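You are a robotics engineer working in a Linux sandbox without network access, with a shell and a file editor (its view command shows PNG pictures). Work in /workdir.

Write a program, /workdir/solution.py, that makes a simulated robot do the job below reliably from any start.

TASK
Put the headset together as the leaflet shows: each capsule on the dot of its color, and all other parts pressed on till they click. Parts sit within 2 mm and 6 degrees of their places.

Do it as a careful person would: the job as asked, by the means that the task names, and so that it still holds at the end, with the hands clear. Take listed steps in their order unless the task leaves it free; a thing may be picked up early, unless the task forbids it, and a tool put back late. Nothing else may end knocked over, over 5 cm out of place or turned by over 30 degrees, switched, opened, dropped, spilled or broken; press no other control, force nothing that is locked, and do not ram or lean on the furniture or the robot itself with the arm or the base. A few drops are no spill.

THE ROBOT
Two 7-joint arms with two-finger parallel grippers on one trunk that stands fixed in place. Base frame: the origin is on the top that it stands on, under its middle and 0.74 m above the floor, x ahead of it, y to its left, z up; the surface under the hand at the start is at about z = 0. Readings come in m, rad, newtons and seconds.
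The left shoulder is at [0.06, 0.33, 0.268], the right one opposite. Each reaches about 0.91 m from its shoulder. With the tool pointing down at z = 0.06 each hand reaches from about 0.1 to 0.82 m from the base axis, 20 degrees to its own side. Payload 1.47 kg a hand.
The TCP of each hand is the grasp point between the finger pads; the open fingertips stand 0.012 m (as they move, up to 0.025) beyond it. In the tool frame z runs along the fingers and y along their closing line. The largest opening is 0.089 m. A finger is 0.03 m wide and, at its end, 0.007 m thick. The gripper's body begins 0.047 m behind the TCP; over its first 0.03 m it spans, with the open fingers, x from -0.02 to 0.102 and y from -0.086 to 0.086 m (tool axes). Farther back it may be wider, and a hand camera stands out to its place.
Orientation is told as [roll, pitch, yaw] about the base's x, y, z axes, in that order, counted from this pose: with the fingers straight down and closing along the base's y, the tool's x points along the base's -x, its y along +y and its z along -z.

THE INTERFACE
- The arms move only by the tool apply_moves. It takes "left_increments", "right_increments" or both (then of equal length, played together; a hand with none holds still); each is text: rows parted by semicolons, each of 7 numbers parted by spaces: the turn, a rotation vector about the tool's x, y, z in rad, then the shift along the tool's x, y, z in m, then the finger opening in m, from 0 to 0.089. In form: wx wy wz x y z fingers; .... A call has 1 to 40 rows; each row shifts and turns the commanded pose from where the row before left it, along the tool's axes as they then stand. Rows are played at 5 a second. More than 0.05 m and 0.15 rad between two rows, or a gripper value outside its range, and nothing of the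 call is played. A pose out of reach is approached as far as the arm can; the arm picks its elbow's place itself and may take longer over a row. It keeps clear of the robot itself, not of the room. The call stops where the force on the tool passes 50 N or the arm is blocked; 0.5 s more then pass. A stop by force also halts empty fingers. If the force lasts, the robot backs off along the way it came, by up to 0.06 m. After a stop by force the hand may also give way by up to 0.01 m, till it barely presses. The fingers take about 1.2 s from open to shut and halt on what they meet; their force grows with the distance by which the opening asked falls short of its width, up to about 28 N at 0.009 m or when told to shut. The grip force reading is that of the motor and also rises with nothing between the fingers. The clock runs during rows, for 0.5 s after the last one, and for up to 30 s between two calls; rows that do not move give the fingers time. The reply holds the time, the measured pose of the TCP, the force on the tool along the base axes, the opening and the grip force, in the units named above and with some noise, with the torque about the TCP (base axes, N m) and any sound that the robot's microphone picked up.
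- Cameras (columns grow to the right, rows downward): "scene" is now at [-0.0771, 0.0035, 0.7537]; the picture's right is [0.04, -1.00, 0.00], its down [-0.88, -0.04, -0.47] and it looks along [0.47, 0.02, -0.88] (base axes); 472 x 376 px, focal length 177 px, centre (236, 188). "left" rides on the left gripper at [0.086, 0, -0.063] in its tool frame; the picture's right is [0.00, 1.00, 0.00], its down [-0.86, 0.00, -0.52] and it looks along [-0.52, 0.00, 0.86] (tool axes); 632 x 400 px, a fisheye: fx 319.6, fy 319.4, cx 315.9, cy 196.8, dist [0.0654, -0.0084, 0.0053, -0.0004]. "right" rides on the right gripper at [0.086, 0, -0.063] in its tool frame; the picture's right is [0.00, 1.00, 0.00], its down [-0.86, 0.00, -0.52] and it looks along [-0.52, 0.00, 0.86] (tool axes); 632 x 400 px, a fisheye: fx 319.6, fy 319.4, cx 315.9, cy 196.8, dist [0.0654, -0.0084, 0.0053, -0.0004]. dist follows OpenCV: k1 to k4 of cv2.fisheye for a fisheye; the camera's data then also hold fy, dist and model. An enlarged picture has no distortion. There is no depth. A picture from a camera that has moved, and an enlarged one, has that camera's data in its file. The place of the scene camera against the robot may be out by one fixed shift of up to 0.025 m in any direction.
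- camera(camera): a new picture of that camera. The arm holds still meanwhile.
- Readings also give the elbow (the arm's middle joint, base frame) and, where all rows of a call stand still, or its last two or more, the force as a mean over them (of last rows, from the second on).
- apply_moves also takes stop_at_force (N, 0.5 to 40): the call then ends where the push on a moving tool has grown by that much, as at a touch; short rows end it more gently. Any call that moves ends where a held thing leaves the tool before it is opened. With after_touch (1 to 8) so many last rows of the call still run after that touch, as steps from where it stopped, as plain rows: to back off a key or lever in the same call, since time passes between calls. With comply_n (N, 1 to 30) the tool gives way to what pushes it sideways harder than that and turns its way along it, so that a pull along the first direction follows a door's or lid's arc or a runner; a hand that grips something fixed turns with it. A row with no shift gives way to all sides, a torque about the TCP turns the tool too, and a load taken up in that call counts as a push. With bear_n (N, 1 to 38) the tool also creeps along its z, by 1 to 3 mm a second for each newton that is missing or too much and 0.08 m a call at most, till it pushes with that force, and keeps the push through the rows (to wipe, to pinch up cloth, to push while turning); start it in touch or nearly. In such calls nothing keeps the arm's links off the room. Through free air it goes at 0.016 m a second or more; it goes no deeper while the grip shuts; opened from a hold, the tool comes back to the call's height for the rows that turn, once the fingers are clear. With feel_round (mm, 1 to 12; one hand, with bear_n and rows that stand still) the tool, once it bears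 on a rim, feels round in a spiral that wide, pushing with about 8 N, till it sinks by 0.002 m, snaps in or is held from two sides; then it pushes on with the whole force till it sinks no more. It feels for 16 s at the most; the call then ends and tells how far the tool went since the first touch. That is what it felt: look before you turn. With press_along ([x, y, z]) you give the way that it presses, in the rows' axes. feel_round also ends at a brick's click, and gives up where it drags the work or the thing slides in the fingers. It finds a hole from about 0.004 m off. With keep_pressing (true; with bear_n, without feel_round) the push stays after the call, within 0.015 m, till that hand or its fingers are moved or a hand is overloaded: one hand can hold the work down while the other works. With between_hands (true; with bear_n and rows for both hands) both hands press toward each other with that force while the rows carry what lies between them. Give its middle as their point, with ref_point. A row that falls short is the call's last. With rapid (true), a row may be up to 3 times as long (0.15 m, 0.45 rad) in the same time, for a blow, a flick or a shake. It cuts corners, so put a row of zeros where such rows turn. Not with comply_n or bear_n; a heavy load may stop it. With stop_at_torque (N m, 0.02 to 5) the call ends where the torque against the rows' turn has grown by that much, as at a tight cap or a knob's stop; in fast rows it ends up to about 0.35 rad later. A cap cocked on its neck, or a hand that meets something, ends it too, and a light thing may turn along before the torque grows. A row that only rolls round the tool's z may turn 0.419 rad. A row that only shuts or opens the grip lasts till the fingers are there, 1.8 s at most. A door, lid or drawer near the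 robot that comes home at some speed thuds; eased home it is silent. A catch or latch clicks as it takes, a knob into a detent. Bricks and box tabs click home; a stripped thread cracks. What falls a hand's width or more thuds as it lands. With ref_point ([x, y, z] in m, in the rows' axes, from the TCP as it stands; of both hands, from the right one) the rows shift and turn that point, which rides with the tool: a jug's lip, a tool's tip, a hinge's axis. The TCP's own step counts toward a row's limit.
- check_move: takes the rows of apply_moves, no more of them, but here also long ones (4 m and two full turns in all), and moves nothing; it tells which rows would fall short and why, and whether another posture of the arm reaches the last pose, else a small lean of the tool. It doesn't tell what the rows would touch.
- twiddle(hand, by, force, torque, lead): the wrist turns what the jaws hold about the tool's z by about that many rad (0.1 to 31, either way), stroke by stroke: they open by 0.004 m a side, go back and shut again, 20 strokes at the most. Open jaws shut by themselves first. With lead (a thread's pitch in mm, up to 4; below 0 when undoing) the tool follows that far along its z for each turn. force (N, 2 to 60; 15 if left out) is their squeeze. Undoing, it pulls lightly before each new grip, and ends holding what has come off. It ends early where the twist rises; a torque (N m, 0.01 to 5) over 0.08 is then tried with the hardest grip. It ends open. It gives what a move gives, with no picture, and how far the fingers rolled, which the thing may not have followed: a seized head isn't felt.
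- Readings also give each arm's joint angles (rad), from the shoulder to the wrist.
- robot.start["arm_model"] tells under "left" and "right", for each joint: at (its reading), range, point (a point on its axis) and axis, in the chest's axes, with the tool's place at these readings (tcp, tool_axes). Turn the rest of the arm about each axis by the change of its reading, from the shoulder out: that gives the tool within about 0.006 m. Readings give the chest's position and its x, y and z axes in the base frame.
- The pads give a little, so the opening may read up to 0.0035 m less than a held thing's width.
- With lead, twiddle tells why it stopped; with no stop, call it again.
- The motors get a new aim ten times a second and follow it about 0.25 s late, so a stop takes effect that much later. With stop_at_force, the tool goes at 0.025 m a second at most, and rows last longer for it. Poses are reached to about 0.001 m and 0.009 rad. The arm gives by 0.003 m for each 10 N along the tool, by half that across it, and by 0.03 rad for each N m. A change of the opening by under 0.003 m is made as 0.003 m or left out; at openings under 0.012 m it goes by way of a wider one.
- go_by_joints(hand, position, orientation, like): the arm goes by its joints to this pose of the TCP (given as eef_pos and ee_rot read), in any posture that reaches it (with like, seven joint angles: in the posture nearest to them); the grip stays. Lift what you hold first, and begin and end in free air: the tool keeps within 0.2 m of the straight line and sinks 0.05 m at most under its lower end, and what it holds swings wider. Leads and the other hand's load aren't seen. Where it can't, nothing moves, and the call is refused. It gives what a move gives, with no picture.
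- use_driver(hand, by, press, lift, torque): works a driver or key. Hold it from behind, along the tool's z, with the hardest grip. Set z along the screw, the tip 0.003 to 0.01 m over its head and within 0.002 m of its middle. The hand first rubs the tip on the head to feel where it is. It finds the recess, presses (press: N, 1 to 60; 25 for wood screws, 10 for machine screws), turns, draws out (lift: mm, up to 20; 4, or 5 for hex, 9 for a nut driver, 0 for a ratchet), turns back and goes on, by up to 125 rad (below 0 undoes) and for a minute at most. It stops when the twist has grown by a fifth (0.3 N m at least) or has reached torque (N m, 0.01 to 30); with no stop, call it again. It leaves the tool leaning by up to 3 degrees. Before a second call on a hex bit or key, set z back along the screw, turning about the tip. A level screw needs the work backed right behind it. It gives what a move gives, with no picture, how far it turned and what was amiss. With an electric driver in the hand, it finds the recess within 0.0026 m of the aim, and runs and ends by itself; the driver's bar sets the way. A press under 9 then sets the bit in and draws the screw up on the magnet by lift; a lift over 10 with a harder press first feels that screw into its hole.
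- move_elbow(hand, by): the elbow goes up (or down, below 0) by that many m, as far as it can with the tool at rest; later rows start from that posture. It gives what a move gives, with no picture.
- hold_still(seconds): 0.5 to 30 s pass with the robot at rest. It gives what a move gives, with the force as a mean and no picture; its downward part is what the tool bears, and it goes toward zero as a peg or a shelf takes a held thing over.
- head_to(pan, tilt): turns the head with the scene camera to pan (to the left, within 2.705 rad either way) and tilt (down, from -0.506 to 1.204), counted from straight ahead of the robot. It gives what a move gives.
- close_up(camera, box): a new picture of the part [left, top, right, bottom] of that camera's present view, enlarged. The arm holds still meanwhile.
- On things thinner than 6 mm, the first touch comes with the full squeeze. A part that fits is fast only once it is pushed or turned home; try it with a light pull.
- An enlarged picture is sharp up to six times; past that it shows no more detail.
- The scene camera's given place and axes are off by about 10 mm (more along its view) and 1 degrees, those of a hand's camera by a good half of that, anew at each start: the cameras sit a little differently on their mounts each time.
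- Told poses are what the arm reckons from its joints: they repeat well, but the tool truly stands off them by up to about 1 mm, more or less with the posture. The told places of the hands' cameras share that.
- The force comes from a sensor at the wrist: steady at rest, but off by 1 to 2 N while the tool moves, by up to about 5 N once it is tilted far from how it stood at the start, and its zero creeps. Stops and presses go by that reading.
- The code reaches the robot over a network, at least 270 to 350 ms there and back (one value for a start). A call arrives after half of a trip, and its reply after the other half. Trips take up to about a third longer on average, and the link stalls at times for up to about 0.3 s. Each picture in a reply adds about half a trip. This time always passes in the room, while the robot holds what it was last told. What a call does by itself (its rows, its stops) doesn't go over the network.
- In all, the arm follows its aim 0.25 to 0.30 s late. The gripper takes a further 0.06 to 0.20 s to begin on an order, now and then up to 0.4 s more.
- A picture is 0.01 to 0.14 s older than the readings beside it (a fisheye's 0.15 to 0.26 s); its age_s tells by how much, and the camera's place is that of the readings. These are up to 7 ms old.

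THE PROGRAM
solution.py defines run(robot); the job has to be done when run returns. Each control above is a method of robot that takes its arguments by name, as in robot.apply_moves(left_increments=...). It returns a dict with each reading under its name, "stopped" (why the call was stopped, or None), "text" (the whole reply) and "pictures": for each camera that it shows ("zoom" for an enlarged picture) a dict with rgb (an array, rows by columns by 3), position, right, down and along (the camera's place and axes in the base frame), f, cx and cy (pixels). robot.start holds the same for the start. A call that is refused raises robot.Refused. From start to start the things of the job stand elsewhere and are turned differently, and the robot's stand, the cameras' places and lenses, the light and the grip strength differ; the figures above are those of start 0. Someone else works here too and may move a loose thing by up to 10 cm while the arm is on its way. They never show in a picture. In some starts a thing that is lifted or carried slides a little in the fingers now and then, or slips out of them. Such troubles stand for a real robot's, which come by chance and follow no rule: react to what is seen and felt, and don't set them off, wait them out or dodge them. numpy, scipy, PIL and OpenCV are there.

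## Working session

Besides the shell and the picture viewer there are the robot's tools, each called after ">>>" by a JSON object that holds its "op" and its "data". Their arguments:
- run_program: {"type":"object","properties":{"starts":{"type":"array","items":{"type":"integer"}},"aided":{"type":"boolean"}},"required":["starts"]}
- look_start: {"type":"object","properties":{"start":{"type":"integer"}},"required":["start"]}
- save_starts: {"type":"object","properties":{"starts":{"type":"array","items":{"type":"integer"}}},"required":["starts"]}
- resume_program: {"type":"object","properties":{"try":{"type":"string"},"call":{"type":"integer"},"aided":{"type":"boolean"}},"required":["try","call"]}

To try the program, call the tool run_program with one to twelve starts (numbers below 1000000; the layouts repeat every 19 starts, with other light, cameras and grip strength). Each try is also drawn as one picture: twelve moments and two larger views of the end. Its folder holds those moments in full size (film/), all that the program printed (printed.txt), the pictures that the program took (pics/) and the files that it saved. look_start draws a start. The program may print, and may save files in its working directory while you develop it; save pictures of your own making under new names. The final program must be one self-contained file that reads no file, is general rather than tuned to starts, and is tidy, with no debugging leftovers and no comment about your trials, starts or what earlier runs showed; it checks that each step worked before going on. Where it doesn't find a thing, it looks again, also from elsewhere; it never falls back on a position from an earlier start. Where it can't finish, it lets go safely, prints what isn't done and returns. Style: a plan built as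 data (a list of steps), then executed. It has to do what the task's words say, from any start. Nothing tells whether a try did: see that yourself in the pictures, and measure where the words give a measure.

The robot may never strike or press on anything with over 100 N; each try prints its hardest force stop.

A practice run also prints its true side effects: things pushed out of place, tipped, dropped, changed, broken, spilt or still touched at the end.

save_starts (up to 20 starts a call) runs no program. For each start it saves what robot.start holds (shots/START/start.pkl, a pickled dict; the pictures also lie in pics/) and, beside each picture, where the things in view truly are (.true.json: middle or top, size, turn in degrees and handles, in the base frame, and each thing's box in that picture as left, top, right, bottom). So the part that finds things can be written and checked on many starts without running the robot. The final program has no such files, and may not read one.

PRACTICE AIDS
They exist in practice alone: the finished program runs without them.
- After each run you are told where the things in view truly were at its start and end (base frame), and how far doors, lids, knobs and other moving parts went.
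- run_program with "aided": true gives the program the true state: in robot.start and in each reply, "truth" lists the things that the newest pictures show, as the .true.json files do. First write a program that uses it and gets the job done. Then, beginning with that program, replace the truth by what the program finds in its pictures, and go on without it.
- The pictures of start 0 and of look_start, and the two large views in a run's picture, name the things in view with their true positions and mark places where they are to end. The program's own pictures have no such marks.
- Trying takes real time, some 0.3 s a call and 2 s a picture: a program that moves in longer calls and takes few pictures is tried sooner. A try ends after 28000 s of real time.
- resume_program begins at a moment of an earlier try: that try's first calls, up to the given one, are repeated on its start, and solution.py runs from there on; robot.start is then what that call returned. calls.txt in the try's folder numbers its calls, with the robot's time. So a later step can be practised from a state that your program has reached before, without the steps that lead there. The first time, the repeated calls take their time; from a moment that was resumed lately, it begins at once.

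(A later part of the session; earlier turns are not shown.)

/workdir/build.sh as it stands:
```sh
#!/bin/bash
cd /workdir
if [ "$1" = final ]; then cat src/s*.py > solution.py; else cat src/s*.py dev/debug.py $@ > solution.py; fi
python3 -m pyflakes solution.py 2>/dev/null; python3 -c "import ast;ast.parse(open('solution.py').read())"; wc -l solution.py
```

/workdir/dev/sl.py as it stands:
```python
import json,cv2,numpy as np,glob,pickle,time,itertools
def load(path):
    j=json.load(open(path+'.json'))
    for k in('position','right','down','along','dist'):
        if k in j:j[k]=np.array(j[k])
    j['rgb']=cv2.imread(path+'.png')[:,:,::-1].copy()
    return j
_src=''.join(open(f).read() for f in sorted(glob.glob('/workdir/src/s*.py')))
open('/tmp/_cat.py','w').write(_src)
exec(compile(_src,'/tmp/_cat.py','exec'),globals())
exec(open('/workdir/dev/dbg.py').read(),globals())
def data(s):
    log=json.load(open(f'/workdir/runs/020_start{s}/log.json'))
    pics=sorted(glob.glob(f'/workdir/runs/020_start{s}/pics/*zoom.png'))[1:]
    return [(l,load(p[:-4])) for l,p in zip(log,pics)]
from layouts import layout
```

```bash
cd /workdir; cat src/s5_room.py src/s6_bench.py src/s7_survey.py
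```

```text
# ----------------------------------------------------------------------------
# What stands in the way: the walls, the leaflet on its stand, and the robot's own columns
# ----------------------------------------------------------------------------

LEAFLET_SLOPE = math.radians(60)


def leaflet_shape():
    """The sheet's border and the lines between its panels, from the middle of its foot."""
    sheet, shape = Pose(R=turn([LEAFLET_SLOPE, 0, 0])), Shape()
    lines = [[(x, 0, 0), (x, 306 if abs(x) > 200 else 277, 0)] for x in (-210, -101, 0, 101, 210)]
    lines += [[(-210, y, 0), (210, y, 0)] for y in (9, 143, 277, 306)]
    for line in lines:
        shape.line(*sheet(line), sheet.R[:, 2], sheet.R[:, 2], gap=8)
    return shape


def find_leaflet(head_view, hand_views):
    shape = leaflet_shape()
    rough = Match(*((view, shape) for view in (head_view, *hand_views)), lever=200)
    fine = Match(*((view, shape) for view in hand_views), lever=200)

    def support(pose):
        """How many of its edges the pictures bear out, each camera being allowed its own error."""
        fits = [Match((view, shape), lever=200).locate(
            pose, [error] * 3 + [0, 0, 0.03], [10] * 3 + [0.02] * 3, step=5, tries=1)
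            for view, error in zip((head_view, *hand_views), (35, 15, 15))]
        return sum((fit.quality - 0.2) * fit.count for fit in fits)

    guesses = rough.search(Pose.level([470, 0, 0], -np.pi / 2), [340, 560, 0, 0, 0, 1.4], 16, keep=12)
    return max((fine.locate(guess, [16, 16, 0, 0, 0, 0.08], [10, 10, 0, 0, 0, 0.05], step=5, tries=1).pose
                for guess in guesses), key=support)


def find_walls(view, sight_gap):
    """The lines (outward normal, distance) where the pale table meets strongly coloured walls."""
    low, high = view.image.min(2), view.image.max(2)
    painted = ((low < 0.3 * high) & (high > 30)).astype(np.uint8)
    spots = view.on_table(np.dstack(np.meshgrid(*map(np.arange, view.size))))
    bare = in_sight(view.place.p, spots, lambda points: sight_gap(points) - 25, 300)
    pale = ((low > 0.4 * high) & (high > 60) & bare).astype(np.uint8)
    distances, along = np.arange(200, 1200, 10.0), np.arange(-1200, 1200, 15.0)
    normals = radial(np.radians(np.arange(360)))
    support = []
    for normal in normals:
        cells = distances[:, None, None] * normal + along[:, None] * np.cross(UP, normal)
        pixels = view.project(cells).astype(np.float32)
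        before, beyond = (cv2.remap(mask, pixels, None, cv2.INTER_NEAREST) for mask in (pale, painted))
        support.append(sum((before[4 - k:-4 - k or None] & beyond[4 + k:len(beyond) - 4 + k]).sum(1)
                           for k in (1, 2, 4)) * 5)
    lengths, at = np.max(support, axis=1), distances[4 + np.argmax(support, axis=1)]
    first = np.argmax(lengths + np.roll(lengths, 90))
    return [(normals[i], at[i]) for i in (first, first - 90) if lengths[i] > 100]


class Room:
    def __init__(self, head_picture, hands, hand_views):
        head_view = View(head_picture, told_place(head_picture))
        self.leaflet = find_leaflet(head_view, hand_views)
        self.walls = find_walls(head_view, self.leaflet_gap)
        self.columns = [(0, 0, 52, 800), *((*hand.base[:2], radius, top) for hand in hands
                                           for radius, top in ((64, 12), (48, 200), (75, 330)))]
        self.feet = np.vstack([np.array(self.columns)[:, :2],
                               self.leaflet([(-210, 0, 0), (210, 0, 0)])[:, :2]])

    def wall_gap(self, points):
        gaps = [distance - 45 - points @ normal for normal, distance in self.walls]
        return np.min([np.full(points.shape[:-1], 1000.0), *gaps], axis=0)

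    def leaflet_gap(self, points):
        x, y, z = np.moveaxis(self.leaflet.inverse()(points), -1, 0)
        in_front = z * math.cos(LEAFLET_SLOPE) - y * math.sin(LEAFLET_SLOPE)
        return np.max([abs(x) - 210, in_front, y - 195, z - 267], axis=0) - 6

    def column_gap(self, points):
        return post_gap(points, self.columns)

    def sight_gap(self, points):
        return np.minimum(self.leaflet_gap(points), self.column_gap(points))

    def clearance(self, posts):
        """How far a thing's posts stand from all of it."""
        feet = posts[:, :3] * [1, 1, 0]
        return np.min(np.minimum(self.sight_gap(feet), self.wall_gap(feet) + 45) - posts[:, 2])

    def gaps(self, hand, pose, points):
        """The room that a hand's points and its arm leave to the leaflet, the walls and the robot."""
        wrist = pose(WRIST)[:2]
        mast = segment_gap(np.zeros(2), hand.base[:2], wrist) - 70
        shoulder = np.linalg.norm(wrist - hand.base[:2] * [1, -1]) - 210
        return (self.leaflet_gap(points).min(),
                min(self.wall_gap(points).min(), self.wall_gap(hand.elbow(pose)) - 60),
                min(self.column_gap(points).min(), mast, shoulder))


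# ----------------------------------------------------------------------------
# Finding a way for a hand
# ----------------------------------------------------------------------------

HOVER = 45.0
LEANS = (-0.52, -0.26, 0, 0.35, 0.7, 1.0)
# `place` is the hand's pose in the thing's axes; `quality` is that of the fit that measured it.
Grip = namedtuple("Grip", "hold place lean quality", defaults=(0, 0))


class Way(namedtuple("Way", "cost hand grip pose")):
    """A hand and its grip on a thing that is at `pose` (spun, if it is round)."""

    @property
    def goal(self):
        return self.pose * self.grip.place


def grips(holds, leans=(0,)):
    """The grips in these holds. A leaning finger grips with the lower corner of its end."""
    return [Grip(hold, Pose.leaning(hold.at + UP * 4.4 * math.sin(-lean), yaw, lean)
                 * Pose([8 * (lean < 0), 0, fingertips(hold.width)]), lean)
            for hold in holds for yaw in hold.yaws for lean in leans]


def rescue_grips(thing, pose):
    """The grips on a thing that lies askew, with what each costs; the fingers close level."""
    for hold, spin in itertools.product(thing.kind.holds[1:], thing.spins):
        waist = pose([*hold.at[:2], thing.own_posts[0, 3] / 2])
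        for across in (pose * spin).R @ radial(np.add(hold.yaws, np.pi / 2))[..., None]:
            if abs(across[2, 0]) > (0.35 if thing.kind.lever else 0.14):
                continue
            for lean, aside, depth in itertools.product(LEANS, (-11, -5, 0, 5, 11), (8, 3.5, -2)):
                goal = (Pose.leaning(waist, math.atan2(-across[0, 0], across[1, 0]), lean)
                        * Pose([aside, 0, fingertips(hold.width) - depth]))
                place = pose.inverse() * goal
                left = righting_lean(place) - np.clip(righting_lean(place), LEANS[0], LEANS[-1])
                yield Grip(hold, place), ([abs(aside), 8 - depth, abs(lean), abs(across[2, 0]), abs(left)]
                                          @ np.array([0.1, 0.3, 1.5, 6, 8]))


def righting_lean(place):
    """How the hand has to lean for a thing in this grip to stand upright."""
    return math.atan2(-place.R[2, 0], place.R[2, 2])


def righted(thing, grip):
    """The grip as it counts for standing a thing on the table, as nearly upright as the hand can."""
    yaw = math.atan2(-grip.place.R[0, 1], grip.place.R[1, 1])
    hand = Pose.leaning((0, 0, 0), yaw, np.clip(righting_lean(grip.place), LEANS[0], LEANS[-1]))
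    held = hand * grip.place.inverse()
    lowest = min(thing.lowest(held), hand(hand_points(grip.hold.width))[:, 2].min() - 1)
    return grip._replace(place=hand.shifted(-held.at_height(lowest).p))


def cheapest(ways):
    return min([way.cost for way in ways], default=np.inf)


def shortfall(gap, wanted):
    return np.maximum(0, 1 - gap / wanted) ** 2


class Bench:
    """The hands, the room, and the things on the table."""

    def __init__(self, robot):
        self.hands = [Hand(robot, side) for side in ("left", "right")]
        self.things, self.frame, self.room = [], None, None
        self.chance = np.random.default_rng(0)

    def loose(self):
        """The things that lie on the table by themselves, as far as is known."""
        taken = [*self.frame.parts.values(), *(hand.load for hand in self.hands)]
        return [thing for thing in self.things if thing not in taken]

    def posts(self, *but):
        return np.vstack([np.zeros((0, 4)), *(thing.posts() for thing in self.loose()
                                              if thing.found and thing not in but)])

    def cost(self, hand, pose, opening, posts):
        """How awkward and how tight it is for the hand to stand at a pose; infinite if it can't."""
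        cost = hand.strain(pose)
        if cost == np.inf:
            return cost
        points = pose(hand_points(opening))
        posts = posts[(posts[:, 3] > points[:, 2].min() - 1.5)
                      & (np.linalg.norm(posts[:, :2] - pose.p[:2], axis=1) < 170)]
        things = post_gap(points[points[:, 2] < 60], posts).min(initial=100)
        leaflet, walls, robot = self.room.gaps(hand, pose, points)
        if things < 2 or min(leaflet, walls, points[:, 2].min()) < 0 or robot < -30:
            return np.inf
        return cost + shortfall(np.array([things, leaflet, robot]), [12, 25, 40]) @ [3, 2, 2]

    def ways(self, hand, grip, thing, pose, posts, slack=14):
        """The ways for a hand to have a thing at a pose in this grip."""
        poses = [pose * spin for spin in thing.spins]
        ways = [Way(self.cost(hand, pose * grip.place, grip.hold.width + slack, posts) - 3 * grip.lean,
                    hand, grip, pose) for pose in poses]
        return [way for way in ways if way.cost < np.inf]

    def rescues(self, thing, pose):
        posts, choice = self.posts(thing), list(rescue_grips(thing, pose))
        ways = [Way(cost + self.cost(hand, pose * grip.place, grip.hold.width + 14, posts), hand, grip, pose)
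                for hand in self.hands for grip, cost in choice]
        return [way for way in ways if way.cost < np.inf]

    def paths(self, hand, goal):
        """Lists of poses that lead the hand through free air to the goal, from the best on."""
        start, posts = hand.pose, self.posts()
        body = hand_points(max(hand.opening, hand.asked))
        if hand.load:
            body = np.vstack([body, hand.grip.place.inverse()(hand.load.rim())])

        def gaps(poses):
            points = np.array([pose(body) for pose in poses])
            return np.c_[post_gap(points[:, body[:, 2] < 60], posts).min(1),
                         [self.room.gaps(hand, *pair) for pair in zip(poses, points)],
                         [hand.slack(pose) for pose in poses]]

        least = np.minimum(gaps([start, goal]).min(0) - 2, [4, 4, 0, -35, 0])
        rated, floor = [], max(start.p[2], goal.p[2])
        firsts = [Pose.level(start.p, start.yaw), start][start.tilt < 0.3:]
        for arc, first in itertools.product(hand.arcs(start, goal), firsts):
            options = []
            for height in (floor, *(height for height in (floor + 25, 200, 340) if height > floor)):
                goals = [*(pose.at_height(height) for pose in (first, *arc, goal)), goal]
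                along = gaps(hand.route(goals, 25, 0.25))
                if (along >= least).all():
                    options.append((len(along) / 15 + shortfall(along, [14, 30, 20, 40, 50]).sum(), goals))
            rated += sorted(options, key=lambda option: option[0])[:1]
        return [goals for _, goals in sorted(rated, key=lambda option: option[0])]

    def make_room(self, hand, goals):
        """Has the other hand rest where it is well clear of this one's way."""
        other, = (each for each in self.hands if each is not hand)
        swept = np.array([np.linspace(hand.base, pose.p, 8)[2:, :2]
                          for pose in (hand.pose, *hand.route(goals, 80, 9))]).reshape(-1, 2)

        def gap(rest):
            return segment_gap(swept, (other.base + rest.p)[:2] / 2, rest.p[:2]).min()

        if gap(other.pose) > 290:
            return
        rests = [other.polar(bearing, radius, 330) for bearing in np.radians(np.arange(-120, 121, 15))
                 for radius in (300, 400)]
        rests = [rest for rest in rests if self.cost(other, rest, WIDEST, self.posts()) < 0.5]
        rests.sort(key=lambda rest: 0.1 * np.linalg.norm(rest.p - other.pose.p) - min(gap(rest), 400))
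        for rest in rests[:8]:
            if gap(rest) < gap(other.pose) + 20:
                return
            for path in self.paths(other, rest)[:3]:
                if other.can_follow(path):
                    other.move(*path)
                    return

    def travel(self, hand, goal, then=()):
        """Takes the hand to the goal, if it gets there and could go on from there; tells whether."""
        for path in self.paths(hand, goal)[:4]:
            self.make_room(hand, [*path, *then])
            if hand.can_follow([*path, *then]):
                hand.move(*path, stride=25 if hand.load else 40)
                return True
        return False

    def approach(self, ways, ahead=0):
        """Takes a hand to hover by the best of the ways that it can reach, and returns that way."""
        for _ in range(5 * bool(ways)):
            way = min(ways, key=lambda way: way.cost + way.hand.misgivings(way.goal)
                      + way.hand.detour(way.goal) / 600)
            hover = way.goal.shifted(UP * HOVER + ahead * radial(way.goal.yaw))
            if self.travel(way.hand, hover, [way.goal]):
                return way
            way.hand.shunned.append(way.goal)
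        raise Setback("no hand gets there")

    def free_places(self, thing, near):
        """Poses at which the thing would lie free on the table, from the nearest on."""
        on_table = np.vstack([self.room.feet, *(each.posts()[:, :2] for each in self.things if each.found)])
        table = cv2.convexHull(on_table.astype(np.float32))[:, 0]
        others = self.posts(thing)
        if thing is not self.frame:
            others = np.vstack([others, Thing(BOOM, self.frame.pose * Pose([*PEG, 0])).posts()])
        moves = np.array(list(itertools.product(
            *[np.arange(-10, 11) * 40] * 2, np.arange(-5, 7) * np.pi / 6 if thing.kind.lever else [0])))
        for x, y, yaw in moves[np.argsort(np.linalg.norm(moves * [1, 1, thing.kind.lever], axis=1))]:
            pose = Pose.level([near.p[0] + x, near.p[1] + y, 0], near.yaw + yaw)
            posts = thing.posts(pose)
            if (footprint_gap(posts, others) > 22 and in_polygon(table, *posts[:, :2].T).all()
                    and self.room.clearance(posts) > 25):
                yield pose


# ----------------------------------------------------------------------------
# Searching the table with the hands' cameras
# ----------------------------------------------------------------------------

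class Survey:
    def __init__(self, bench):
        self.bench, room = bench, bench.room
        spots = np.array(list(itertools.product(np.arange(-200, 900, 30), np.arange(-900, 900, 30), [0.0])))
        self.spots = spots[(room.sight_gap(spots) > 0) & (room.wall_gap(spots) > -45)]
        self.stations = [(hand, pose) for hand in bench.hands for pose in itertools.starmap(
            hand.polar, itertools.product(np.radians(np.arange(-140, 141, 20)), (270, 390, 510), [300],
                                          (-1.6, -0.8, 0, 0.8, 1.6), (0.2, 0.54)))
                      if (pose.p[0] > 100 or abs(pose.p[1]) > abs(hand.base[1]))
                      and bench.cost(hand, pose, WIDEST, np.zeros((0, 4))) < 1]
        self.cover = np.array([self.shown(pose * hand.camera) for hand, pose in self.stations])
        self.visits = np.zeros(len(self.stations))

    def shown(self, camera):
        """How well a picture from this place shows each spot: 0 to 1."""
        q = camera.inverse()(self.spots)
        off_axis = np.abs(q[:, :2] + [0, 0.1] * q[:, 2:]).max(1) / np.maximum(q[:, 2], 1)
        cover = np.clip((0.6 - off_axis) / 0.2, 0, 1) * np.clip((620 - np.linalg.norm(q, axis=1)) / 150, 0, 1)
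        cover[cover > 0] *= in_sight(camera.p, self.spots[cover > 0], self.bench.room.sight_gap, 800)
        return cover

    def find_all(self):
        """Looks from place after place until nothing is missing, first where it was last."""
        unseen = {thing: np.ones(len(self.spots)) for thing in self.bench.things}
        for _ in range(16):
            missing = [thing for thing in self.bench.loose() if not thing.found]
            if not missing:
                return
            interest = 0
            for thing in missing:
                apart = np.linalg.norm(self.spots - thing.pose.p, axis=1)
                interest += unseen[thing] * (np.exp(-(apart / 130) ** 2) + 0.1 * np.exp(-(apart / 450) ** 4))
            detour = np.array([hand.detour(pose) for hand, pose in self.stations])
            best = np.argmax(self.cover @ interest / (1 + detour / 2000) / (1 + self.visits))
            self.visits[best] += 1
            hand, pose = self.stations[best]
            hand.asked = WIDEST
            if self.bench.travel(hand, pose):
                self.study(hand.look())
                for thing in missing:
                    unseen[thing] *= 1 - 0.93 * self.cover[best]
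            else:
                self.visits[best] += 10
        missing = [thing for thing in self.bench.loose() if not thing.found]
        for thing in missing:
            thing.lose(thing.pose)
        if missing:
            raise Setback("not found: " + ", ".join(thing.kind.name for thing in missing))

    def study(self, view):
        """Checks the known things that a picture shows, and searches it for the missing ones."""
        bench, middle = self.bench, view.on_table(view.size / 2)
        view.shows_table = view.blank(bench.room.sight_gap, 800)
        whole = copy.copy(view)
        for thing in sorted(bench.loose(), key=lambda thing: (thing is not bench.frame, not thing.found)):
            if thing.found and not thing.fallen and self.in_view(view, thing, thing.pose):
                self.adopt(view, thing, [thing.measure(view, thing.pose, 5)], 0.4)
            if not thing.found and not thing.fallen:
                spans, step = [300, 300, 0, 0, 0, np.pi * (thing.kind.lever > 0)], 3 + thing.kind.lever / 20
                guesses = thing.match(view).search(Pose(middle), spans, step, keep=6)
                self.adopt(view, thing, [thing.measure(view, guess, 5) for guess in guesses], 0.52)
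            if thing.found:
                view.blank(lambda points, posts=thing.posts(): post_gap(points, posts), 40)
        for thing in bench.loose():
            if not thing.found and thing.fallen:
                sifted = whole.sifted(self.others(thing), thing.colour_mask(view))
                guesses = thing.guess_fallen(sifted, middle, [300, 300, 0], 3)
                self.adopt(view, thing, self.settled(whole, thing, guesses), 0.5)

    def others(self, thing):
        return [other for other in self.bench.loose() if other.found and other is not thing]

    def viewpoints(self, thing, earlier):
        """Ways to look at a thing from close by, at a slant and not as in the earlier views."""
        bench, posts, middle = self.bench, self.bench.posts(thing), Pose(thing.pose(thing.middle.p))
        for hand, yaw, lean in itertools.product(bench.hands, np.arange(24) * np.pi / 12, LEANS[1:4]):
            place = (Pose.leaning((0, 0, 0), yaw, lean) * Pose([-10, 0, 96])).shifted(-UP * HOVER)
            sight = (place * hand.camera).R[:, 2]
            hidden = post_gap(middle.p - np.outer([20, 30, 40], sight), posts).min() < 5
            alike = sum(max(0, sight @ view.place.R[:, 2] - 0.6) for view in earlier)
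            cost = bench.cost(hand, middle * place, WIDEST, posts) + bench.chance.uniform(0, 1)
            if cost < np.inf:
                yield Way(cost + 4 * lean + 3 * hidden + 10 * alike, hand, Grip(None, place), middle)

    def examine(self, thing):
        """Looks at a fallen thing from two sides, to tell how it lies."""
        views = []
        for _ in range(2):
            hand = self.bench.approach(list(self.viewpoints(thing, views))).hand
            hand.set_fingers(WIDEST)
            views.append(hand.look())
        view, *view.companions = views
        guesses = thing.guess_fallen(view.sifted(self.others(thing)), thing.pose(thing.middle.p), [24, 24, 12], 2.4)
        self.adopt(view, thing, self.settled(view, thing, guesses), 0.45, by_colour=False)
        if not thing.found:
            thing.mistaken.append(thing.pose.p)
        thing.fallen = not thing.found or askew(thing.pose)

    def settled(self, view, thing, guesses):
        """Fits for a fallen thing: flat on the table and, where something may hold it up, as it is."""
        fits = []
        for guess in guesses:
            free = thing.measure_freely(view, guess, 2)
            posts = thing.posts(free.pose)
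            gap = min(footprint_gap(posts, self.bench.posts(thing)), self.bench.room.clearance(posts))
            if askew(free.pose) and (gap < 3 or thing.kind.lever and free.pose.tilt > 1):
                fits.append(free._replace(quality=free.quality - 0.04))
            fits.append(thing.measure(view, thing.at_rest(free.pose, view.place.p), 3))
        return fits

    def in_view(self, view, thing, pose):
        points = thinned(pose(thing.rim()), 40)
        clear = view.within(view.project(points)) & view.unblocked(points)
        return clear.mean() > 0.7 and view.scale(pose.p) > 0.8

    def could_be(self, thing, pose):
        """Whether there is room for the thing at this pose."""
        bench, frame = self.bench, self.bench.frame
        if not thing.fallen:
            return thing is frame or footprint_gap(thing.posts(pose), bench.posts(thing)) > -4
        twins = [frame.pose * frame.seat(step) for step in frame.parts if step.kind is thing.kind]
        twins += [other.pose for other in self.others(thing) if other.kind is thing.kind]
        return -6 < thing.lowest(pose) < 38 and bench.room.wall_gap(pose.p) > -70 and all(
            np.linalg.norm(twin(thing.middle.p) - pose(thing.middle.p)) > 15 for twin in twins)

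    def adopt(self, view, thing, fits, least, by_colour=True):
        """Takes the fit with the most to show for it that is clear, possible and of the right colour."""
        thing.found = False
        for fit in sorted(fits, key=lambda fit: -fit.quality * fit.count ** 0.1):
            doubts = sum(np.linalg.norm(fit.pose.p - spot) < 10 for spot in thing.mistaken)
            if (fit.quality > least + 0.1 * doubts and self.could_be(thing, fit.pose)
                    and self.in_view(view, thing, fit.pose)
                    and (not by_colour or thing.has_its_colour(view, fit.pose))):
                thing.pose, thing.found = fit.pose, True
                break
        for other in self.bench.loose():
            if thing.found and other is not thing and not (thing.fallen or other.fallen):
                other.found &= footprint_gap(thing.posts(), other.posts()) > -4
```

```bash
cd /workdir; cat src/s8_work.py src/s9_plan.py; cat dev/debug.py
```

```text
# ----------------------------------------------------------------------------
# The work
# ----------------------------------------------------------------------------

EASY, AWKWARD = 3.0, 8.0


class Job:
    def __init__(self, robot, plan):
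        self.robot, self.plan, self.done = robot, plan, set()
        self.bench, self.survey, self.frame = Bench(robot), None, None

    def left_to_do(self):
        return [step for step in self.plan if step not in self.done]

    def get_bearings(self, _):
        bench, views = self.bench, []
        for hand in bench.hands:
            hand.calibrate()
            fingers = fingers_shape(WIDEST, 4), hand.first_pose * SIDEWAYS
            views.append(View(straightened(hand.lens), hand.first_pose * hand.camera, [fingers]))
        bench.room = Room(self.robot.start["pictures"]["scene"], bench.hands, views)
        middle = Pose(np.mean([hand.first_pose.p for hand in bench.hands], axis=0) * [0.8, 0.8, 0])
        self.frame = bench.frame = Frame(middle)
        bench.things = [self.frame, *(Thing(step.kind, middle) for step in self.plan if step.kind)]
        self.survey = Survey(bench)

    def lay_out_frame(self, _):
        """Moves the frame only if a seat on it could not be worked at where it lies."""
        if self.frame_cost(self.frame.pose) > AWKWARD:
            self.shift(self.frame)

    def mount(self, step):
        if step not in self.frame.parts:
            self.place(self.fetch(step), step)
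        self.press(step)

    def withdraw(self, _):
        for hand in self.bench.hands:
            if hand.pose.p[2] < 200:
                hand.asked = WIDEST
                rest = hand.polar(hand.bearing(hand.pose.p), 360, 280)
                if not self.bench.travel(hand, rest):
                    hand.rise(80)

    def take_stock(self):
        """Gets both hands empty and off the table, finds what is missing, and stands up what fell."""
        for hand in self.bench.hands:
            if hand.pose.p[2] < 68:
                if not hand.load and hand.opening - hand.asked > 1:
                    hand.set_fingers(hand.opening + 8)
                hand.rise(90 - hand.pose.p[2])
            if hand.load:
                hand.load.fallen |= hand.load is not self.frame
                self.put_down(hand, hand.load_pose if self.frame.found else hand.load.pose)
        if not self.survey:
            return
        for _ in range(6):
            self.survey.find_all()
            thing = next((thing for thing in self.bench.loose() if thing.fallen), None)
            if not thing:
                return
            self.survey.examine(thing)
            if thing.found and thing.fallen:
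                self.put_down(self.pick(thing, functools.partial(self.bench.rescues, thing)), thing.pose)
        raise Setback(f"the {thing.kind.name} does not stand upright yet")

    def let_go(self):
        """Lowers whatever is held till it rests, and lifts the hands away."""
        for hand in self.bench.hands:
            if hand.load:
                hand.sink(hand.grip.place.p[2] - 2, 4, stride=3)
                self.release(hand)
            hand.rise(max(0, 150 - hand.pose.p[2]))

    # Choosing how

    def seat_costs(self, step, part, frame_pose, posts):
        """What it costs to seat the part, for each hand and grip."""
        seat = frame_pose * self.frame.seat(step)
        if self.bench.room.clearance(part.posts(seat)) < 4:
            return []
        return [Way(cheapest(self.bench.ways(hand, grip, part, seat, posts, slack=6)), hand, grip, seat)
                for hand in self.bench.hands for grip in grips(part.kind.holds[:1])]

    def frame_cost(self, pose):
        """What the most awkward of the remaining parts would cost with the frame at this pose."""
        cost = 0
        for step in self.left_to_do():
            if step.kind and cost < np.inf:
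                cost = max(cost, cheapest(self.seat_costs(step, Thing(step.kind, pose), pose, np.zeros((0, 4)))))
        return cost

    def fetch(self, step):
        """Gets a hand to hold a part for the step, in a grip in which it can seat it."""
        bench, frame = self.bench, self.frame
        seat = frame.pose * frame.seat(step)
        part = min((thing for thing in bench.loose() if thing.kind is step.kind),
                   key=lambda thing: np.linalg.norm(thing.pose.p - seat.p))
        if cheapest(self.seat_costs(step, part, frame.pose, frame.posts())) > AWKWARD + 2:
            self.shift(frame)
        for other in bench.loose():
            gap = footprint_gap(part.posts(frame.pose * frame.seat(step)), other.posts())
            if other not in (frame, part) and (gap < 6 or gap < 20 and cheapest(
                    self.seat_costs(step, part, frame.pose, bench.posts(part))) > AWKWARD + 2):
                self.shift(other)
        seatings = self.seat_costs(step, part, frame.pose, bench.posts(part))

        def picks(pose):
            return [way._replace(cost=way.cost + seating.cost - cheapest(seatings))
                    for seating in seatings if seating.cost < np.inf
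                    for way in bench.ways(seating.hand, seating.grip, part, pose, bench.posts(part))]

        if cheapest(picks(part.pose)) > AWKWARD:
            self.shift(part, lambda pose: cheapest(picks(pose)))
        return self.pick(part, picks)

    def shift(self, thing, cost_there=None):
        """Moves a thing to a free place nearby from where the work is easy, if there is a way."""
        bench, posts, plans = self.bench, self.bench.posts(thing), []
        cost_there = cost_there or (self.frame_cost if thing is self.frame else lambda pose: 0)
        picks = sorted((bench.ways(hand, grip, thing, thing.pose, posts) for hand in bench.hands
                        for grip in grips(thing.kind.holds[1:], LEANS[:3])), key=cheapest)
        places = ((pose, cost_there(pose)) for pose in bench.free_places(thing, thing.pose))
        for pose, cost in itertools.islice(((pose, cost) for pose, cost in places if cost < EASY), 30):
            for ways in filter(None, picks[:5]):
                put = cheapest(bench.ways(ways[0].hand, ways[0].grip, thing, pose, posts))
                plans.append((cheapest(ways) + put + cost + np.linalg.norm(pose.p - thing.pose.p) / 150,
                              ways[0], pose))
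        cost, way, pose = min(plans, key=lambda plan: plan[0], default=(np.inf, None, None))
        if cost < np.inf:
            self.put_down(self.pick(thing, lambda at: bench.ways(way.hand, way.grip, thing, at, posts)), pose)

    # Handling

    def pick(self, thing, ways_at):
        """Looks at the thing from close by, grips it, measures how it is held, and lifts it."""
        bench, name, ways = self.bench, thing.kind.name, ways_at(thing.pose)
        if not ways:
            self.shift(min((other for other in bench.loose() if other is not thing), default=thing,
                           key=lambda other: footprint_gap(thing.posts(), other.posts())))
            raise Setback(f"the fingers had no room by the {name}")
        planned = bench.approach(ways)
        hand, hold, lay_askew = planned.hand, planned.grip.hold, askew(thing.pose)

        def measure(seen, reach):
            if lay_askew:
                return seen.measure_freely(hand.look(), thing.pose, reach)
            return seen.measure(hand.look(), thing.pose, reach, hold.at)

        hand.set_fingers(hold.width + 14)
        fit = measure(thing, 4 if lay_askew else 12)
        if fit.quality < (0.35 if lay_askew else 0.45):
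            thing.mistaken.append(thing.pose.p)
            thing.lose(thing.pose)
            raise hand.setback(planned.goal, f"the {name} is not where it was")
        thing.pose = fit.pose
        way = min((way for way in ways_at(thing.pose) if way.hand is hand and way.grip.hold is hold
                   and (planned.goal.inverse() * way.goal).angle < 0.4),
                  key=lambda way: way.cost + 10 * (planned.goal.inverse() * way.goal).angle, default=None)
        if not way:
            raise Setback(f"the {name} needs another grip")
        hand.descend(way.goal)
        hand.set_fingers(hold.squeeze)
        hand.set_fingers(hold.squeeze)
        thing.pose = way.pose
        fit = measure(thing.squeezed(way.grip, hand.opening), 4)
        if abs(hand.opening - hold.width) > 9 or fit.quality < 0.35 and not lay_askew:
            hand.set_fingers(hold.width + 14)
            raise hand.setback(way.goal, f"the grip on the {name} is not right")
        place = (fit.pose if fit.quality > 0.35 else thing.pose).inverse() * hand.pose
        grip = way.grip._replace(place=place, quality=fit.quality)
        hand.load, hand.grip, thing.fallen = thing, righted(thing, grip) if lay_askew else grip, lay_askew
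        hand.rise(HOVER)
        return hand

    def release(self, hand):
        hand.load = None
        hand.set_fingers(hand.grip.hold.width + 6)
        hand.rise(HOVER)

    def put_down(self, hand, near):
        bench, thing = self.bench, hand.load
        way = bench.approach([
            way._replace(cost=way.cost + np.linalg.norm(pose.p - near.p) / 20
                         + abs(wrap(pose.yaw - near.yaw)) * thing.kind.lever / 12)
            for pose in itertools.islice(bench.free_places(thing, near), 30)
            for way in bench.ways(hand, hand.grip, thing, pose, bench.posts(), slack=6)])
        hand.sink(way.goal.p[2] - 1, 4, stride=2.5)
        if hand.load_pose.p[2] > 12:
            raise hand.setback(way.goal, f"something lies where the {thing.kind.name} was to go")
        thing.pose = way.pose
        self.release(hand)

    def held_pose(self, hand, view):
        """Where the picture shows the held part, which may droop a little about the pads."""
        part, pivot = hand.load.squeezed(hand.grip, hand.opening), Pose(hand.load.kind.mounting.pivot)
        match = Match((view, part.shape.around(pivot.p, 200)), axes=turn(UP * hand.pose.yaw))
        guess, long = hand.load_pose * pivot, part.kind.lever > 0
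        fit = match.locate(guess, [0, 0, 0, 0, 0.2 * long, 0], [2, 2, 0, 0, 0.05 * long, 0.03 * long], 0.6, 1)
        if (np.linalg.norm(fit.pose.p - guess.p) > 1.3 or fit.pose.tilt > 0.15
                or fit.quality < 0.6 * hand.grip.quality):
            raise Setback(f"the {part.kind.name} has slid in the fingers")
        return fit.pose * pivot.inverse()

    def inspect(self, hand, view, seat):
        """Measures where the frame lies, and checks the part that was last put on this seat."""
        frame = self.frame
        fit = frame.measure(view, frame.pose, 12, frame.seats[seat])
        if fit.quality < 0.4:
            frame.found = False
            raise hand.setback(hand.pose, "the frame is not where it was")
        frame.pose = fit.pose
        for step, part in [item for item in frame.parts.items() if item[0].seat == seat][-1:]:
            if not part.clicked:
                self.check_part(hand, view, step)

    def clarity_on_seat(self, view, step):
        """How clearly the picture shows the step's part on its seat: 0 to 1."""
        seat = self.frame.pose * self.frame.seat(step)
        view.blockers.append((FRAME.shape, self.frame.pose))
        fit = self.frame.parts[step].measure(view, seat.shifted(UP * bool(step.kind.mounting.forces)), 4, radius=32)
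        view.blockers.pop()
        return fit.quality * (math.hypot(*(fit.pose.p - seat.p)[:2]) < 2.5)

    def check_part(self, hand, view, step):
        """A part counts as lost once two looks in a row have not shown it on its seat.

        One that does not click has no other check, so it has to show more clearly.
        """
        part, least = self.frame.parts[step], 0.35 if step.kind.mounting.forces else 0.55
        doubted, part.doubted = part.doubted, self.clarity_on_seat(view, step) < least
        if part.doubted and doubted:
            self.undo(step)
            raise Setback(f"the {part.kind.name} is not on the {step.seat}")
        if part.doubted:
            raise hand.setback(hand.pose, f"the {part.kind.name} does not show clearly on the {step.seat}")

    def undo(self, step):
        """Counts the step's part as fallen, so that it is looked for, taken up and put on anew."""
        self.frame.parts[step].lose(self.frame.pose * self.frame.seat(step))
        self.frame.note(step, None)
        self.done.discard(step)

    def place(self, hand, step):
        """Lowers the held part onto its seat, and lets go if it went down as far as it should."""
        bench, frame, part, clicks = self.bench, self.frame, hand.load, hand.clicks
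        for _ in range(3):
            seat = frame.pose * frame.seat(step)
            way = bench.approach(bench.ways(hand, hand.grip, part, seat, bench.posts(), slack=6), ahead=30)
            view = hand.look()
            held = self.held_pose(hand, view)
            view.blockers.append((part.shape, held))
            self.inspect(hand, view, step.seat)
            local = frame.measure(view, frame.pose, 1, frame.seats[step.seat], part.own_posts[0, 2] + 6).pose
            target = local * frame.seat(step) * seat.inverse() * way.pose
            goal = target * Pose.level([*held.p[:2], hand.load_pose.p[2]], held.yaw).inverse() * hand.pose
            lower = self.lower_soft if part.kind.mounting.ease else self.lower_hard
            hand.line_up(Pose.level(goal.p + UP * part.kind.mounting.lead, goal.yaw))
            if lower(hand, Pose.level(goal.p, goal.yaw), target):
                part.clicked = hand.clicks > clicks
                frame.note(step, part)
                self.release(hand)
                return
            hand.rise(HOVER)
        raise hand.setback(goal, f"the {part.kind.name} does not go onto the {step.seat}")

    def lower_hard(self, hand, goal, target):
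        """Tells whether a hard part goes down onto its seat; it hops about on the rim to find it.

        The arm moves in whole millimetres, so each hop also leans the hand a little.
        """
        mounting = hand.load.kind.mounting
        for spread in np.linspace(0, 0.6, 14):
            hand.sink(goal.p[2] + 0.8 * bool(mounting.forces), 4)
            if hand.pose.p[2] - goal.p[2] < mounting.play:
                return True
            above = hand.pose.shifted(UP * 3)
            dither = self.bench.chance.normal(0, [spread, spread, 0, 0.007, 0.007, 0])
            aim = target.nudged(dither) * target.inverse() * goal
            hand.play([above, *[aim.at_height(above.p[2])] * 3])
        return False

    def lower_soft(self, hand, goal, target):
        """Tells whether a soft part goes down onto its seat, in a grip so light that it is round.

        On a rim it gives no touch, but rides up in the fingers. If it slides down out of them
        instead, the look before pressing tells where it is.
        """
        try:
            hand.set_fingers(hand.load.kind.mounting.ease)
            hand.gets_down_to(goal.p[2] + 0.8, 4)
        except Setback:
            if hand.load:
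                raise
            return True
        if self.seen_height(hand) - target.p[2] < hand.load.kind.mounting.play:
            return True
        hand.set_fingers(hand.grip.hold.squeeze)
        return False

    def seen_height(self, hand):
        match = hand.load.squeezed(hand.grip, hand.opening).match(hand.look())
        return match.search(hand.load_pose.shifted(UP * 7), [1, 1, 9, 0, 0, 0], 0.5)[0].p[2]

    def press(self, step):
        """Checks the part on its seat and, if it is one that clicks, presses until it does."""
        bench, frame, part, mounting = self.bench, self.frame, self.frame.parts[step], step.kind.mounting
        seat = frame.pose * frame.seat(step)
        _, hand, grip, pose = bench.approach(
            [way for hand in bench.hands for grip in grips([mounting.press])
             for way in bench.ways(hand, grip, part, seat, bench.posts(), slack=0)], ahead=30)
        hand.set_fingers(mounting.press.squeeze)
        view = hand.look()
        if part.doubted or self.clarity_on_seat(view, step) < 0.55:
            self.inspect(hand, view, step.seat)
        if part.clicked or not mounting.forces:
            return
        goal, clicks = frame.pose * frame.seat(step) * seat.inverse() * pose * grip.place, hand.clicks
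        hand.descend(goal)
        for force in mounting.forces:
            if hand.clicks == clicks:
                hand.sink(goal.p[2] - 10 - 0.5 * force, force)
        hand.rise(HOVER)
        part.clicked, part.presses = hand.clicks > clicks, part.presses + 1
        frame.note(step, part)
        if not part.clicked:
            if part.presses > 1:
                self.undo(step)
            raise hand.setback(goal, f"the {part.kind.name} has not clicked")


# ----------------------------------------------------------------------------
# The plan, in the leaflet's order
# ----------------------------------------------------------------------------

class Step:
    def __init__(self, action, kind=None, seat=None):
        self.action, self.kind, self.seat = action, kind, seat

    def __str__(self):
        return f"{self.kind.name} onto the {self.seat}" if self.kind else self.action.__name__.replace("_", " ")


PLAN = [
    Step(Job.get_bearings),
    Step(Job.lay_out_frame),
    Step(Job.mount, BLUE_CAPSULE, "blue dot"),
    Step(Job.mount, RED_CAPSULE, "red dot"),
    Step(Job.mount, GRILLE, "blue dot"),
    Step(Job.mount, GRILLE, "red dot"),
    Step(Job.mount, CUSHION, "blue dot"),
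    Step(Job.mount, CUSHION, "red dot"),
    Step(Job.mount, BOOM, "peg"),
    Step(Job.mount, FOAM, "pin"),
    Step(Job.withdraw),
]
TRIES_PER_STEP = 20


def run(robot):
    job, tries = Job(robot, PLAN), dict.fromkeys(PLAN, 0)
    while job.left_to_do() and tries[job.left_to_do()[0]] < TRIES_PER_STEP:
        step = job.left_to_do()[0]
        tries[step] += 1
        try:
            job.take_stock()
            step.action(job, step)
            job.done.add(step)
            print("done:", step)
        except (Setback, robot.Refused) as setback:
            print(f"setback at {step}: {setback}")
    if job.left_to_do():
        print("not done:", "; ".join(map(str, job.left_to_do())))
        with contextlib.suppress(Setback, robot.Refused):
            job.let_go()


# ---- development only ----
import time as _time, json as _json
np.set_printoptions(precision=1, suppress=True)
_log = open("log.txt", "w"); _n = itertools.count(); _state = {"clock": 0, "calls": 0, "view": -1}
_print = print
def print(*a):
    _log.write(f"[{_state['clock']:.0f}s c{_state['calls']}] " + " ".join(map(str, a)) + "\n"); _log.flush()
    if a and not str(a[0]).startswith((" ", "done")): _print(f"[c{_state['calls']}]", *a)
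def _P(p): return f"{p.p} y{p.yaw:.2f}" + (f" t{p.tilt:.2f}" if p.tilt > 0.01 else "")
def _safe(f, *a, **k):
    try: f(*a, **k)
    except Exception as e: print("  hook failed", repr(e))
def _wrap(cls, name, before=None, after=None):
    f = getattr(cls, name)
    def g(*a, **k):
        if before: _safe(before, *a, **k)
        r = f(*a, **k)
        if after: _safe(after, r, *a, **k)
        return r
    g.__name__ = name
    setattr(cls, name, g)
_views = {}
def _pic(r, hand, box=0):
    _state["view"] += 1; r.number = _state["view"]
    _views[r.number] = dict(place=[r.place.p.tolist(), r.place.R.tolist()], hand=[hand.pose.p.tolist(), hand.pose.R.tolist()], opening=hand.opening, side=hand.side, fits=[])
    print(f"   picture {r.number} {hand.side} {_P(hand.pose)} open {hand.opening:.1f}")
_wrap(Hand, "look", after=_pic)
def _note(view, name, fit, extra=""):
    if hasattr(view, "number"):
        _views[view.number]["fits"].append([name, fit.pose.p.tolist(), fit.pose.R.tolist(), fit.quality])
        _json.dump(_views, open("views.json", "w"))
def _meas(r, t, view, guess, reach, at=(0, 0), radius=250):
    if reach not in (3, 5):
        _note(view, t.kind.name, r)
        print(f"    fit {t.kind.name} r{reach}/{radius} q{r.quality:.2f}/{r.count} {_P(r.pose)} moved {np.linalg.norm(r.pose([*at[:2], 0]) - guess([*at[:2], 0])):.1f}")
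_measure = Thing.measure
_wrap(Thing, "measure", after=_meas)
def _free(r, t, view, guess, reach):
    if reach != 2:
        _note(view, t.kind.name, r); print(f"    free fit {t.kind.name} r{reach} q{r.quality:.2f}/{r.count} {_P(r.pose)} low {t.lowest(r.pose):.1f} moved {np.linalg.norm(r.pose(t.middle.p) - guess(t.middle.p)):.1f}")
_wrap(Thing, "measure_freely", after=_free)
def _ref(r, m, pose, freedom, *a):
    if len(m.sights) == 1 and freedom[0] == 2:
        _note(m.sights[0][0], "load", r._replace(pose=r.pose)); print(f"    load q{r.quality:.2f}/{r.count} shift {(r.pose.p - pose.p) @ m.axes} tilt {r.pose.tilt:.2f}")
_wrap(Match, "refine", after=_ref)
_wrap(Job, "seen_height", after=lambda r, j, h: print(f"   height {r:.1f} (by hand {h.load_pose.p[2]:.1f})"))
_wrap(Hand, "sink", after=lambda r, h, z, force, *a, **k: print(f"   sink {force} N -> {r} at {h.pose.p[2] - z:.1f} {h.pose.p} clicks {h.clicks} F{h.reading('ft_force')}"))
_wrap(Hand, "gets_to", after=lambda r, h, goal, *a, **k: r or print(f"   NOT THERE {h.side} {_P(h.pose)} for {_P(goal)} F{h.reading('ft_force')} j{h.reading('joint angles')}", [l for l in h.reply["text"].split("\n") if "reach" in l or "stopped" in l]))
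_wrap(Hand, "set_fingers", after=lambda r, h, o: h.opening - o > 0.5 and print(f"   fingers {o} -> {h.opening:.1f} {h.reading('gripper_force'):.1f} N"))
_wrap(Hand, "line_up", after=lambda r, h, goal: print(f"   lined up {h.pose.p - goal.p}"))
_wrap(Hand, "can_follow", after=lambda r, h, goals: r or print(f"   cannot follow {h.side}", _P(goals[-1]), len(goals), _state.get("check", "")[:200]))
_wrap(Hand, "calibrate", after=lambda r, h: print(f"   camera {h.side} {h.camera.p}"))
_wrap(Bench, "approach", after=lambda r, *a, **k: print(f"  approach {r.hand.side} cost {r.cost:.1f} {_P(r.goal)} twist {r.hand.twist(r.goal):.1f} reach {r.hand.reach(r.goal):.0f}"))
_wrap(Bench, "paths", after=lambda r, b, h, goal: r or print(f"   no path {h.side} {_P(h.pose)} -> {_P(goal)}"))
_wrap(Job, "shift", before=lambda j, t, c=0: print(f" shift {t.kind.name} from {_P(t.pose)}"))
_wrap(Job, "pick", before=lambda j, t, w: print(f" pick {t.kind.name} {_P(t.pose)}"))
_wrap(Job, "place", before=lambda j, h, s: print(f" place {s}"))
_wrap(Job, "press", before=lambda j, s: print(f" press {s}"))
_wrap(Job, "put_down", before=lambda j, h, n: print(f" put down {h.load.kind.name} near {_P(n)}"))
def _adopt(r, s, view, t, fits, least, by_colour=True):
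    if t.found:
        f, = [f for f in fits if f.pose is t.pose]; _note(view, t.kind.name, f); print(f"    {'kept' if least < .41 else 'found' if by_colour else 'examined'} {t.kind.name} q{f.quality:.2f}/{f.count} {_P(t.pose)}")
    elif least < .41: print(f"    lost {t.kind.name}")
    if t.fallen:
        for f in sorted(fits, key=lambda fit: -fit.quality * fit.count ** .1)[:6]: print(f"      guess q{f.quality:.2f}/{f.count} {_P(f.pose)} low {t.lowest(f.pose):.0f}", s.could_be(t, f.pose), s.in_view(view, t, f.pose), t.has_its_colour(view, f.pose))
_wrap(Survey, "examine", before=lambda s, t: print(f" examine {t.kind.name} {_P(t.pose)}"))
_wrap(Survey, "adopt", after=_adopt)
_wrap(Survey, "study", after=lambda r, s, v: print("  missing:", [t.kind.name for t in s.bench.loose() if not t.found]))
class _Robot:
    def __init__(s, r): s.r, s.start, s.Refused = r, r.start, r.Refused
    def __getattr__(s, name):
        def call(**k):
            _state["calls"] += 1
            reply = getattr(s.r, name)(**k)
            _state["clock"] = reply.get("clock", _state["clock"])
            if name == "check_move": _state["check"] = reply["text"]
            if name == "apply_moves" and (reply.get("heard") or reply["stopped"] and "stop_at_force" not in k or "left" in str(reply["stopped"])):
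                print("    !", str(reply["stopped"]).split("; the comm")[0][15:], "| heard", reply.get("heard"))
            return reply
        return call
_run = run
def run(robot):
    import traceback
    t = _time.time()
    try: _run(_Robot(robot))
    except Exception as e: print(" " + traceback.format_exc()); print("CRASH", repr(e))
    print(f"end: {_state['clock']:.0f} s, {_state['view'] + 1} pictures, real {_time.time() - t:.0f} s, cpu {_time.process_time():.0f}")
```

```bash
cd /workdir; ./build.sh; cd dev; timeout 500 python3 fake.py 0 1 2>&1 | tail -8
```

```text
1925 solution.py
0 tiles 6 calls 273 rows 1283 cpu 22: | r0.1 r0.0 r0.0 | l0.6 l0.0 l0.0 | l0.0 l0.0 l0.0 | r0.5 r0.1 r0.1 | l0.0 l0.3 l0.0 | SHIFT cushion r1.6* r1.6* ->[ 240. -162.] r0.0 r0.3 r0.0 | l0.0 l1.6 l1.3 | r0.0 r0.2 r0.0
1 tiles 6 calls 292 rows 1477 cpu 38: SHIFT frame l0.1 l0.0 ->[327. 184.] | r0.3 r0.1 r0.1 | l0.0 l0.2 l0.1 | r0.1 r0.1 r0.1 | l0.0 l0.1 l0.1 | r0.3 r0.5 r0.2 | l0.0 l0.3 l0.0 | l1.1 l2.5 r1.2 | SHIFT foam x l4.0* l1.6* ->[158. 109.] l0.0 x l0.2 x l0.0 x
```

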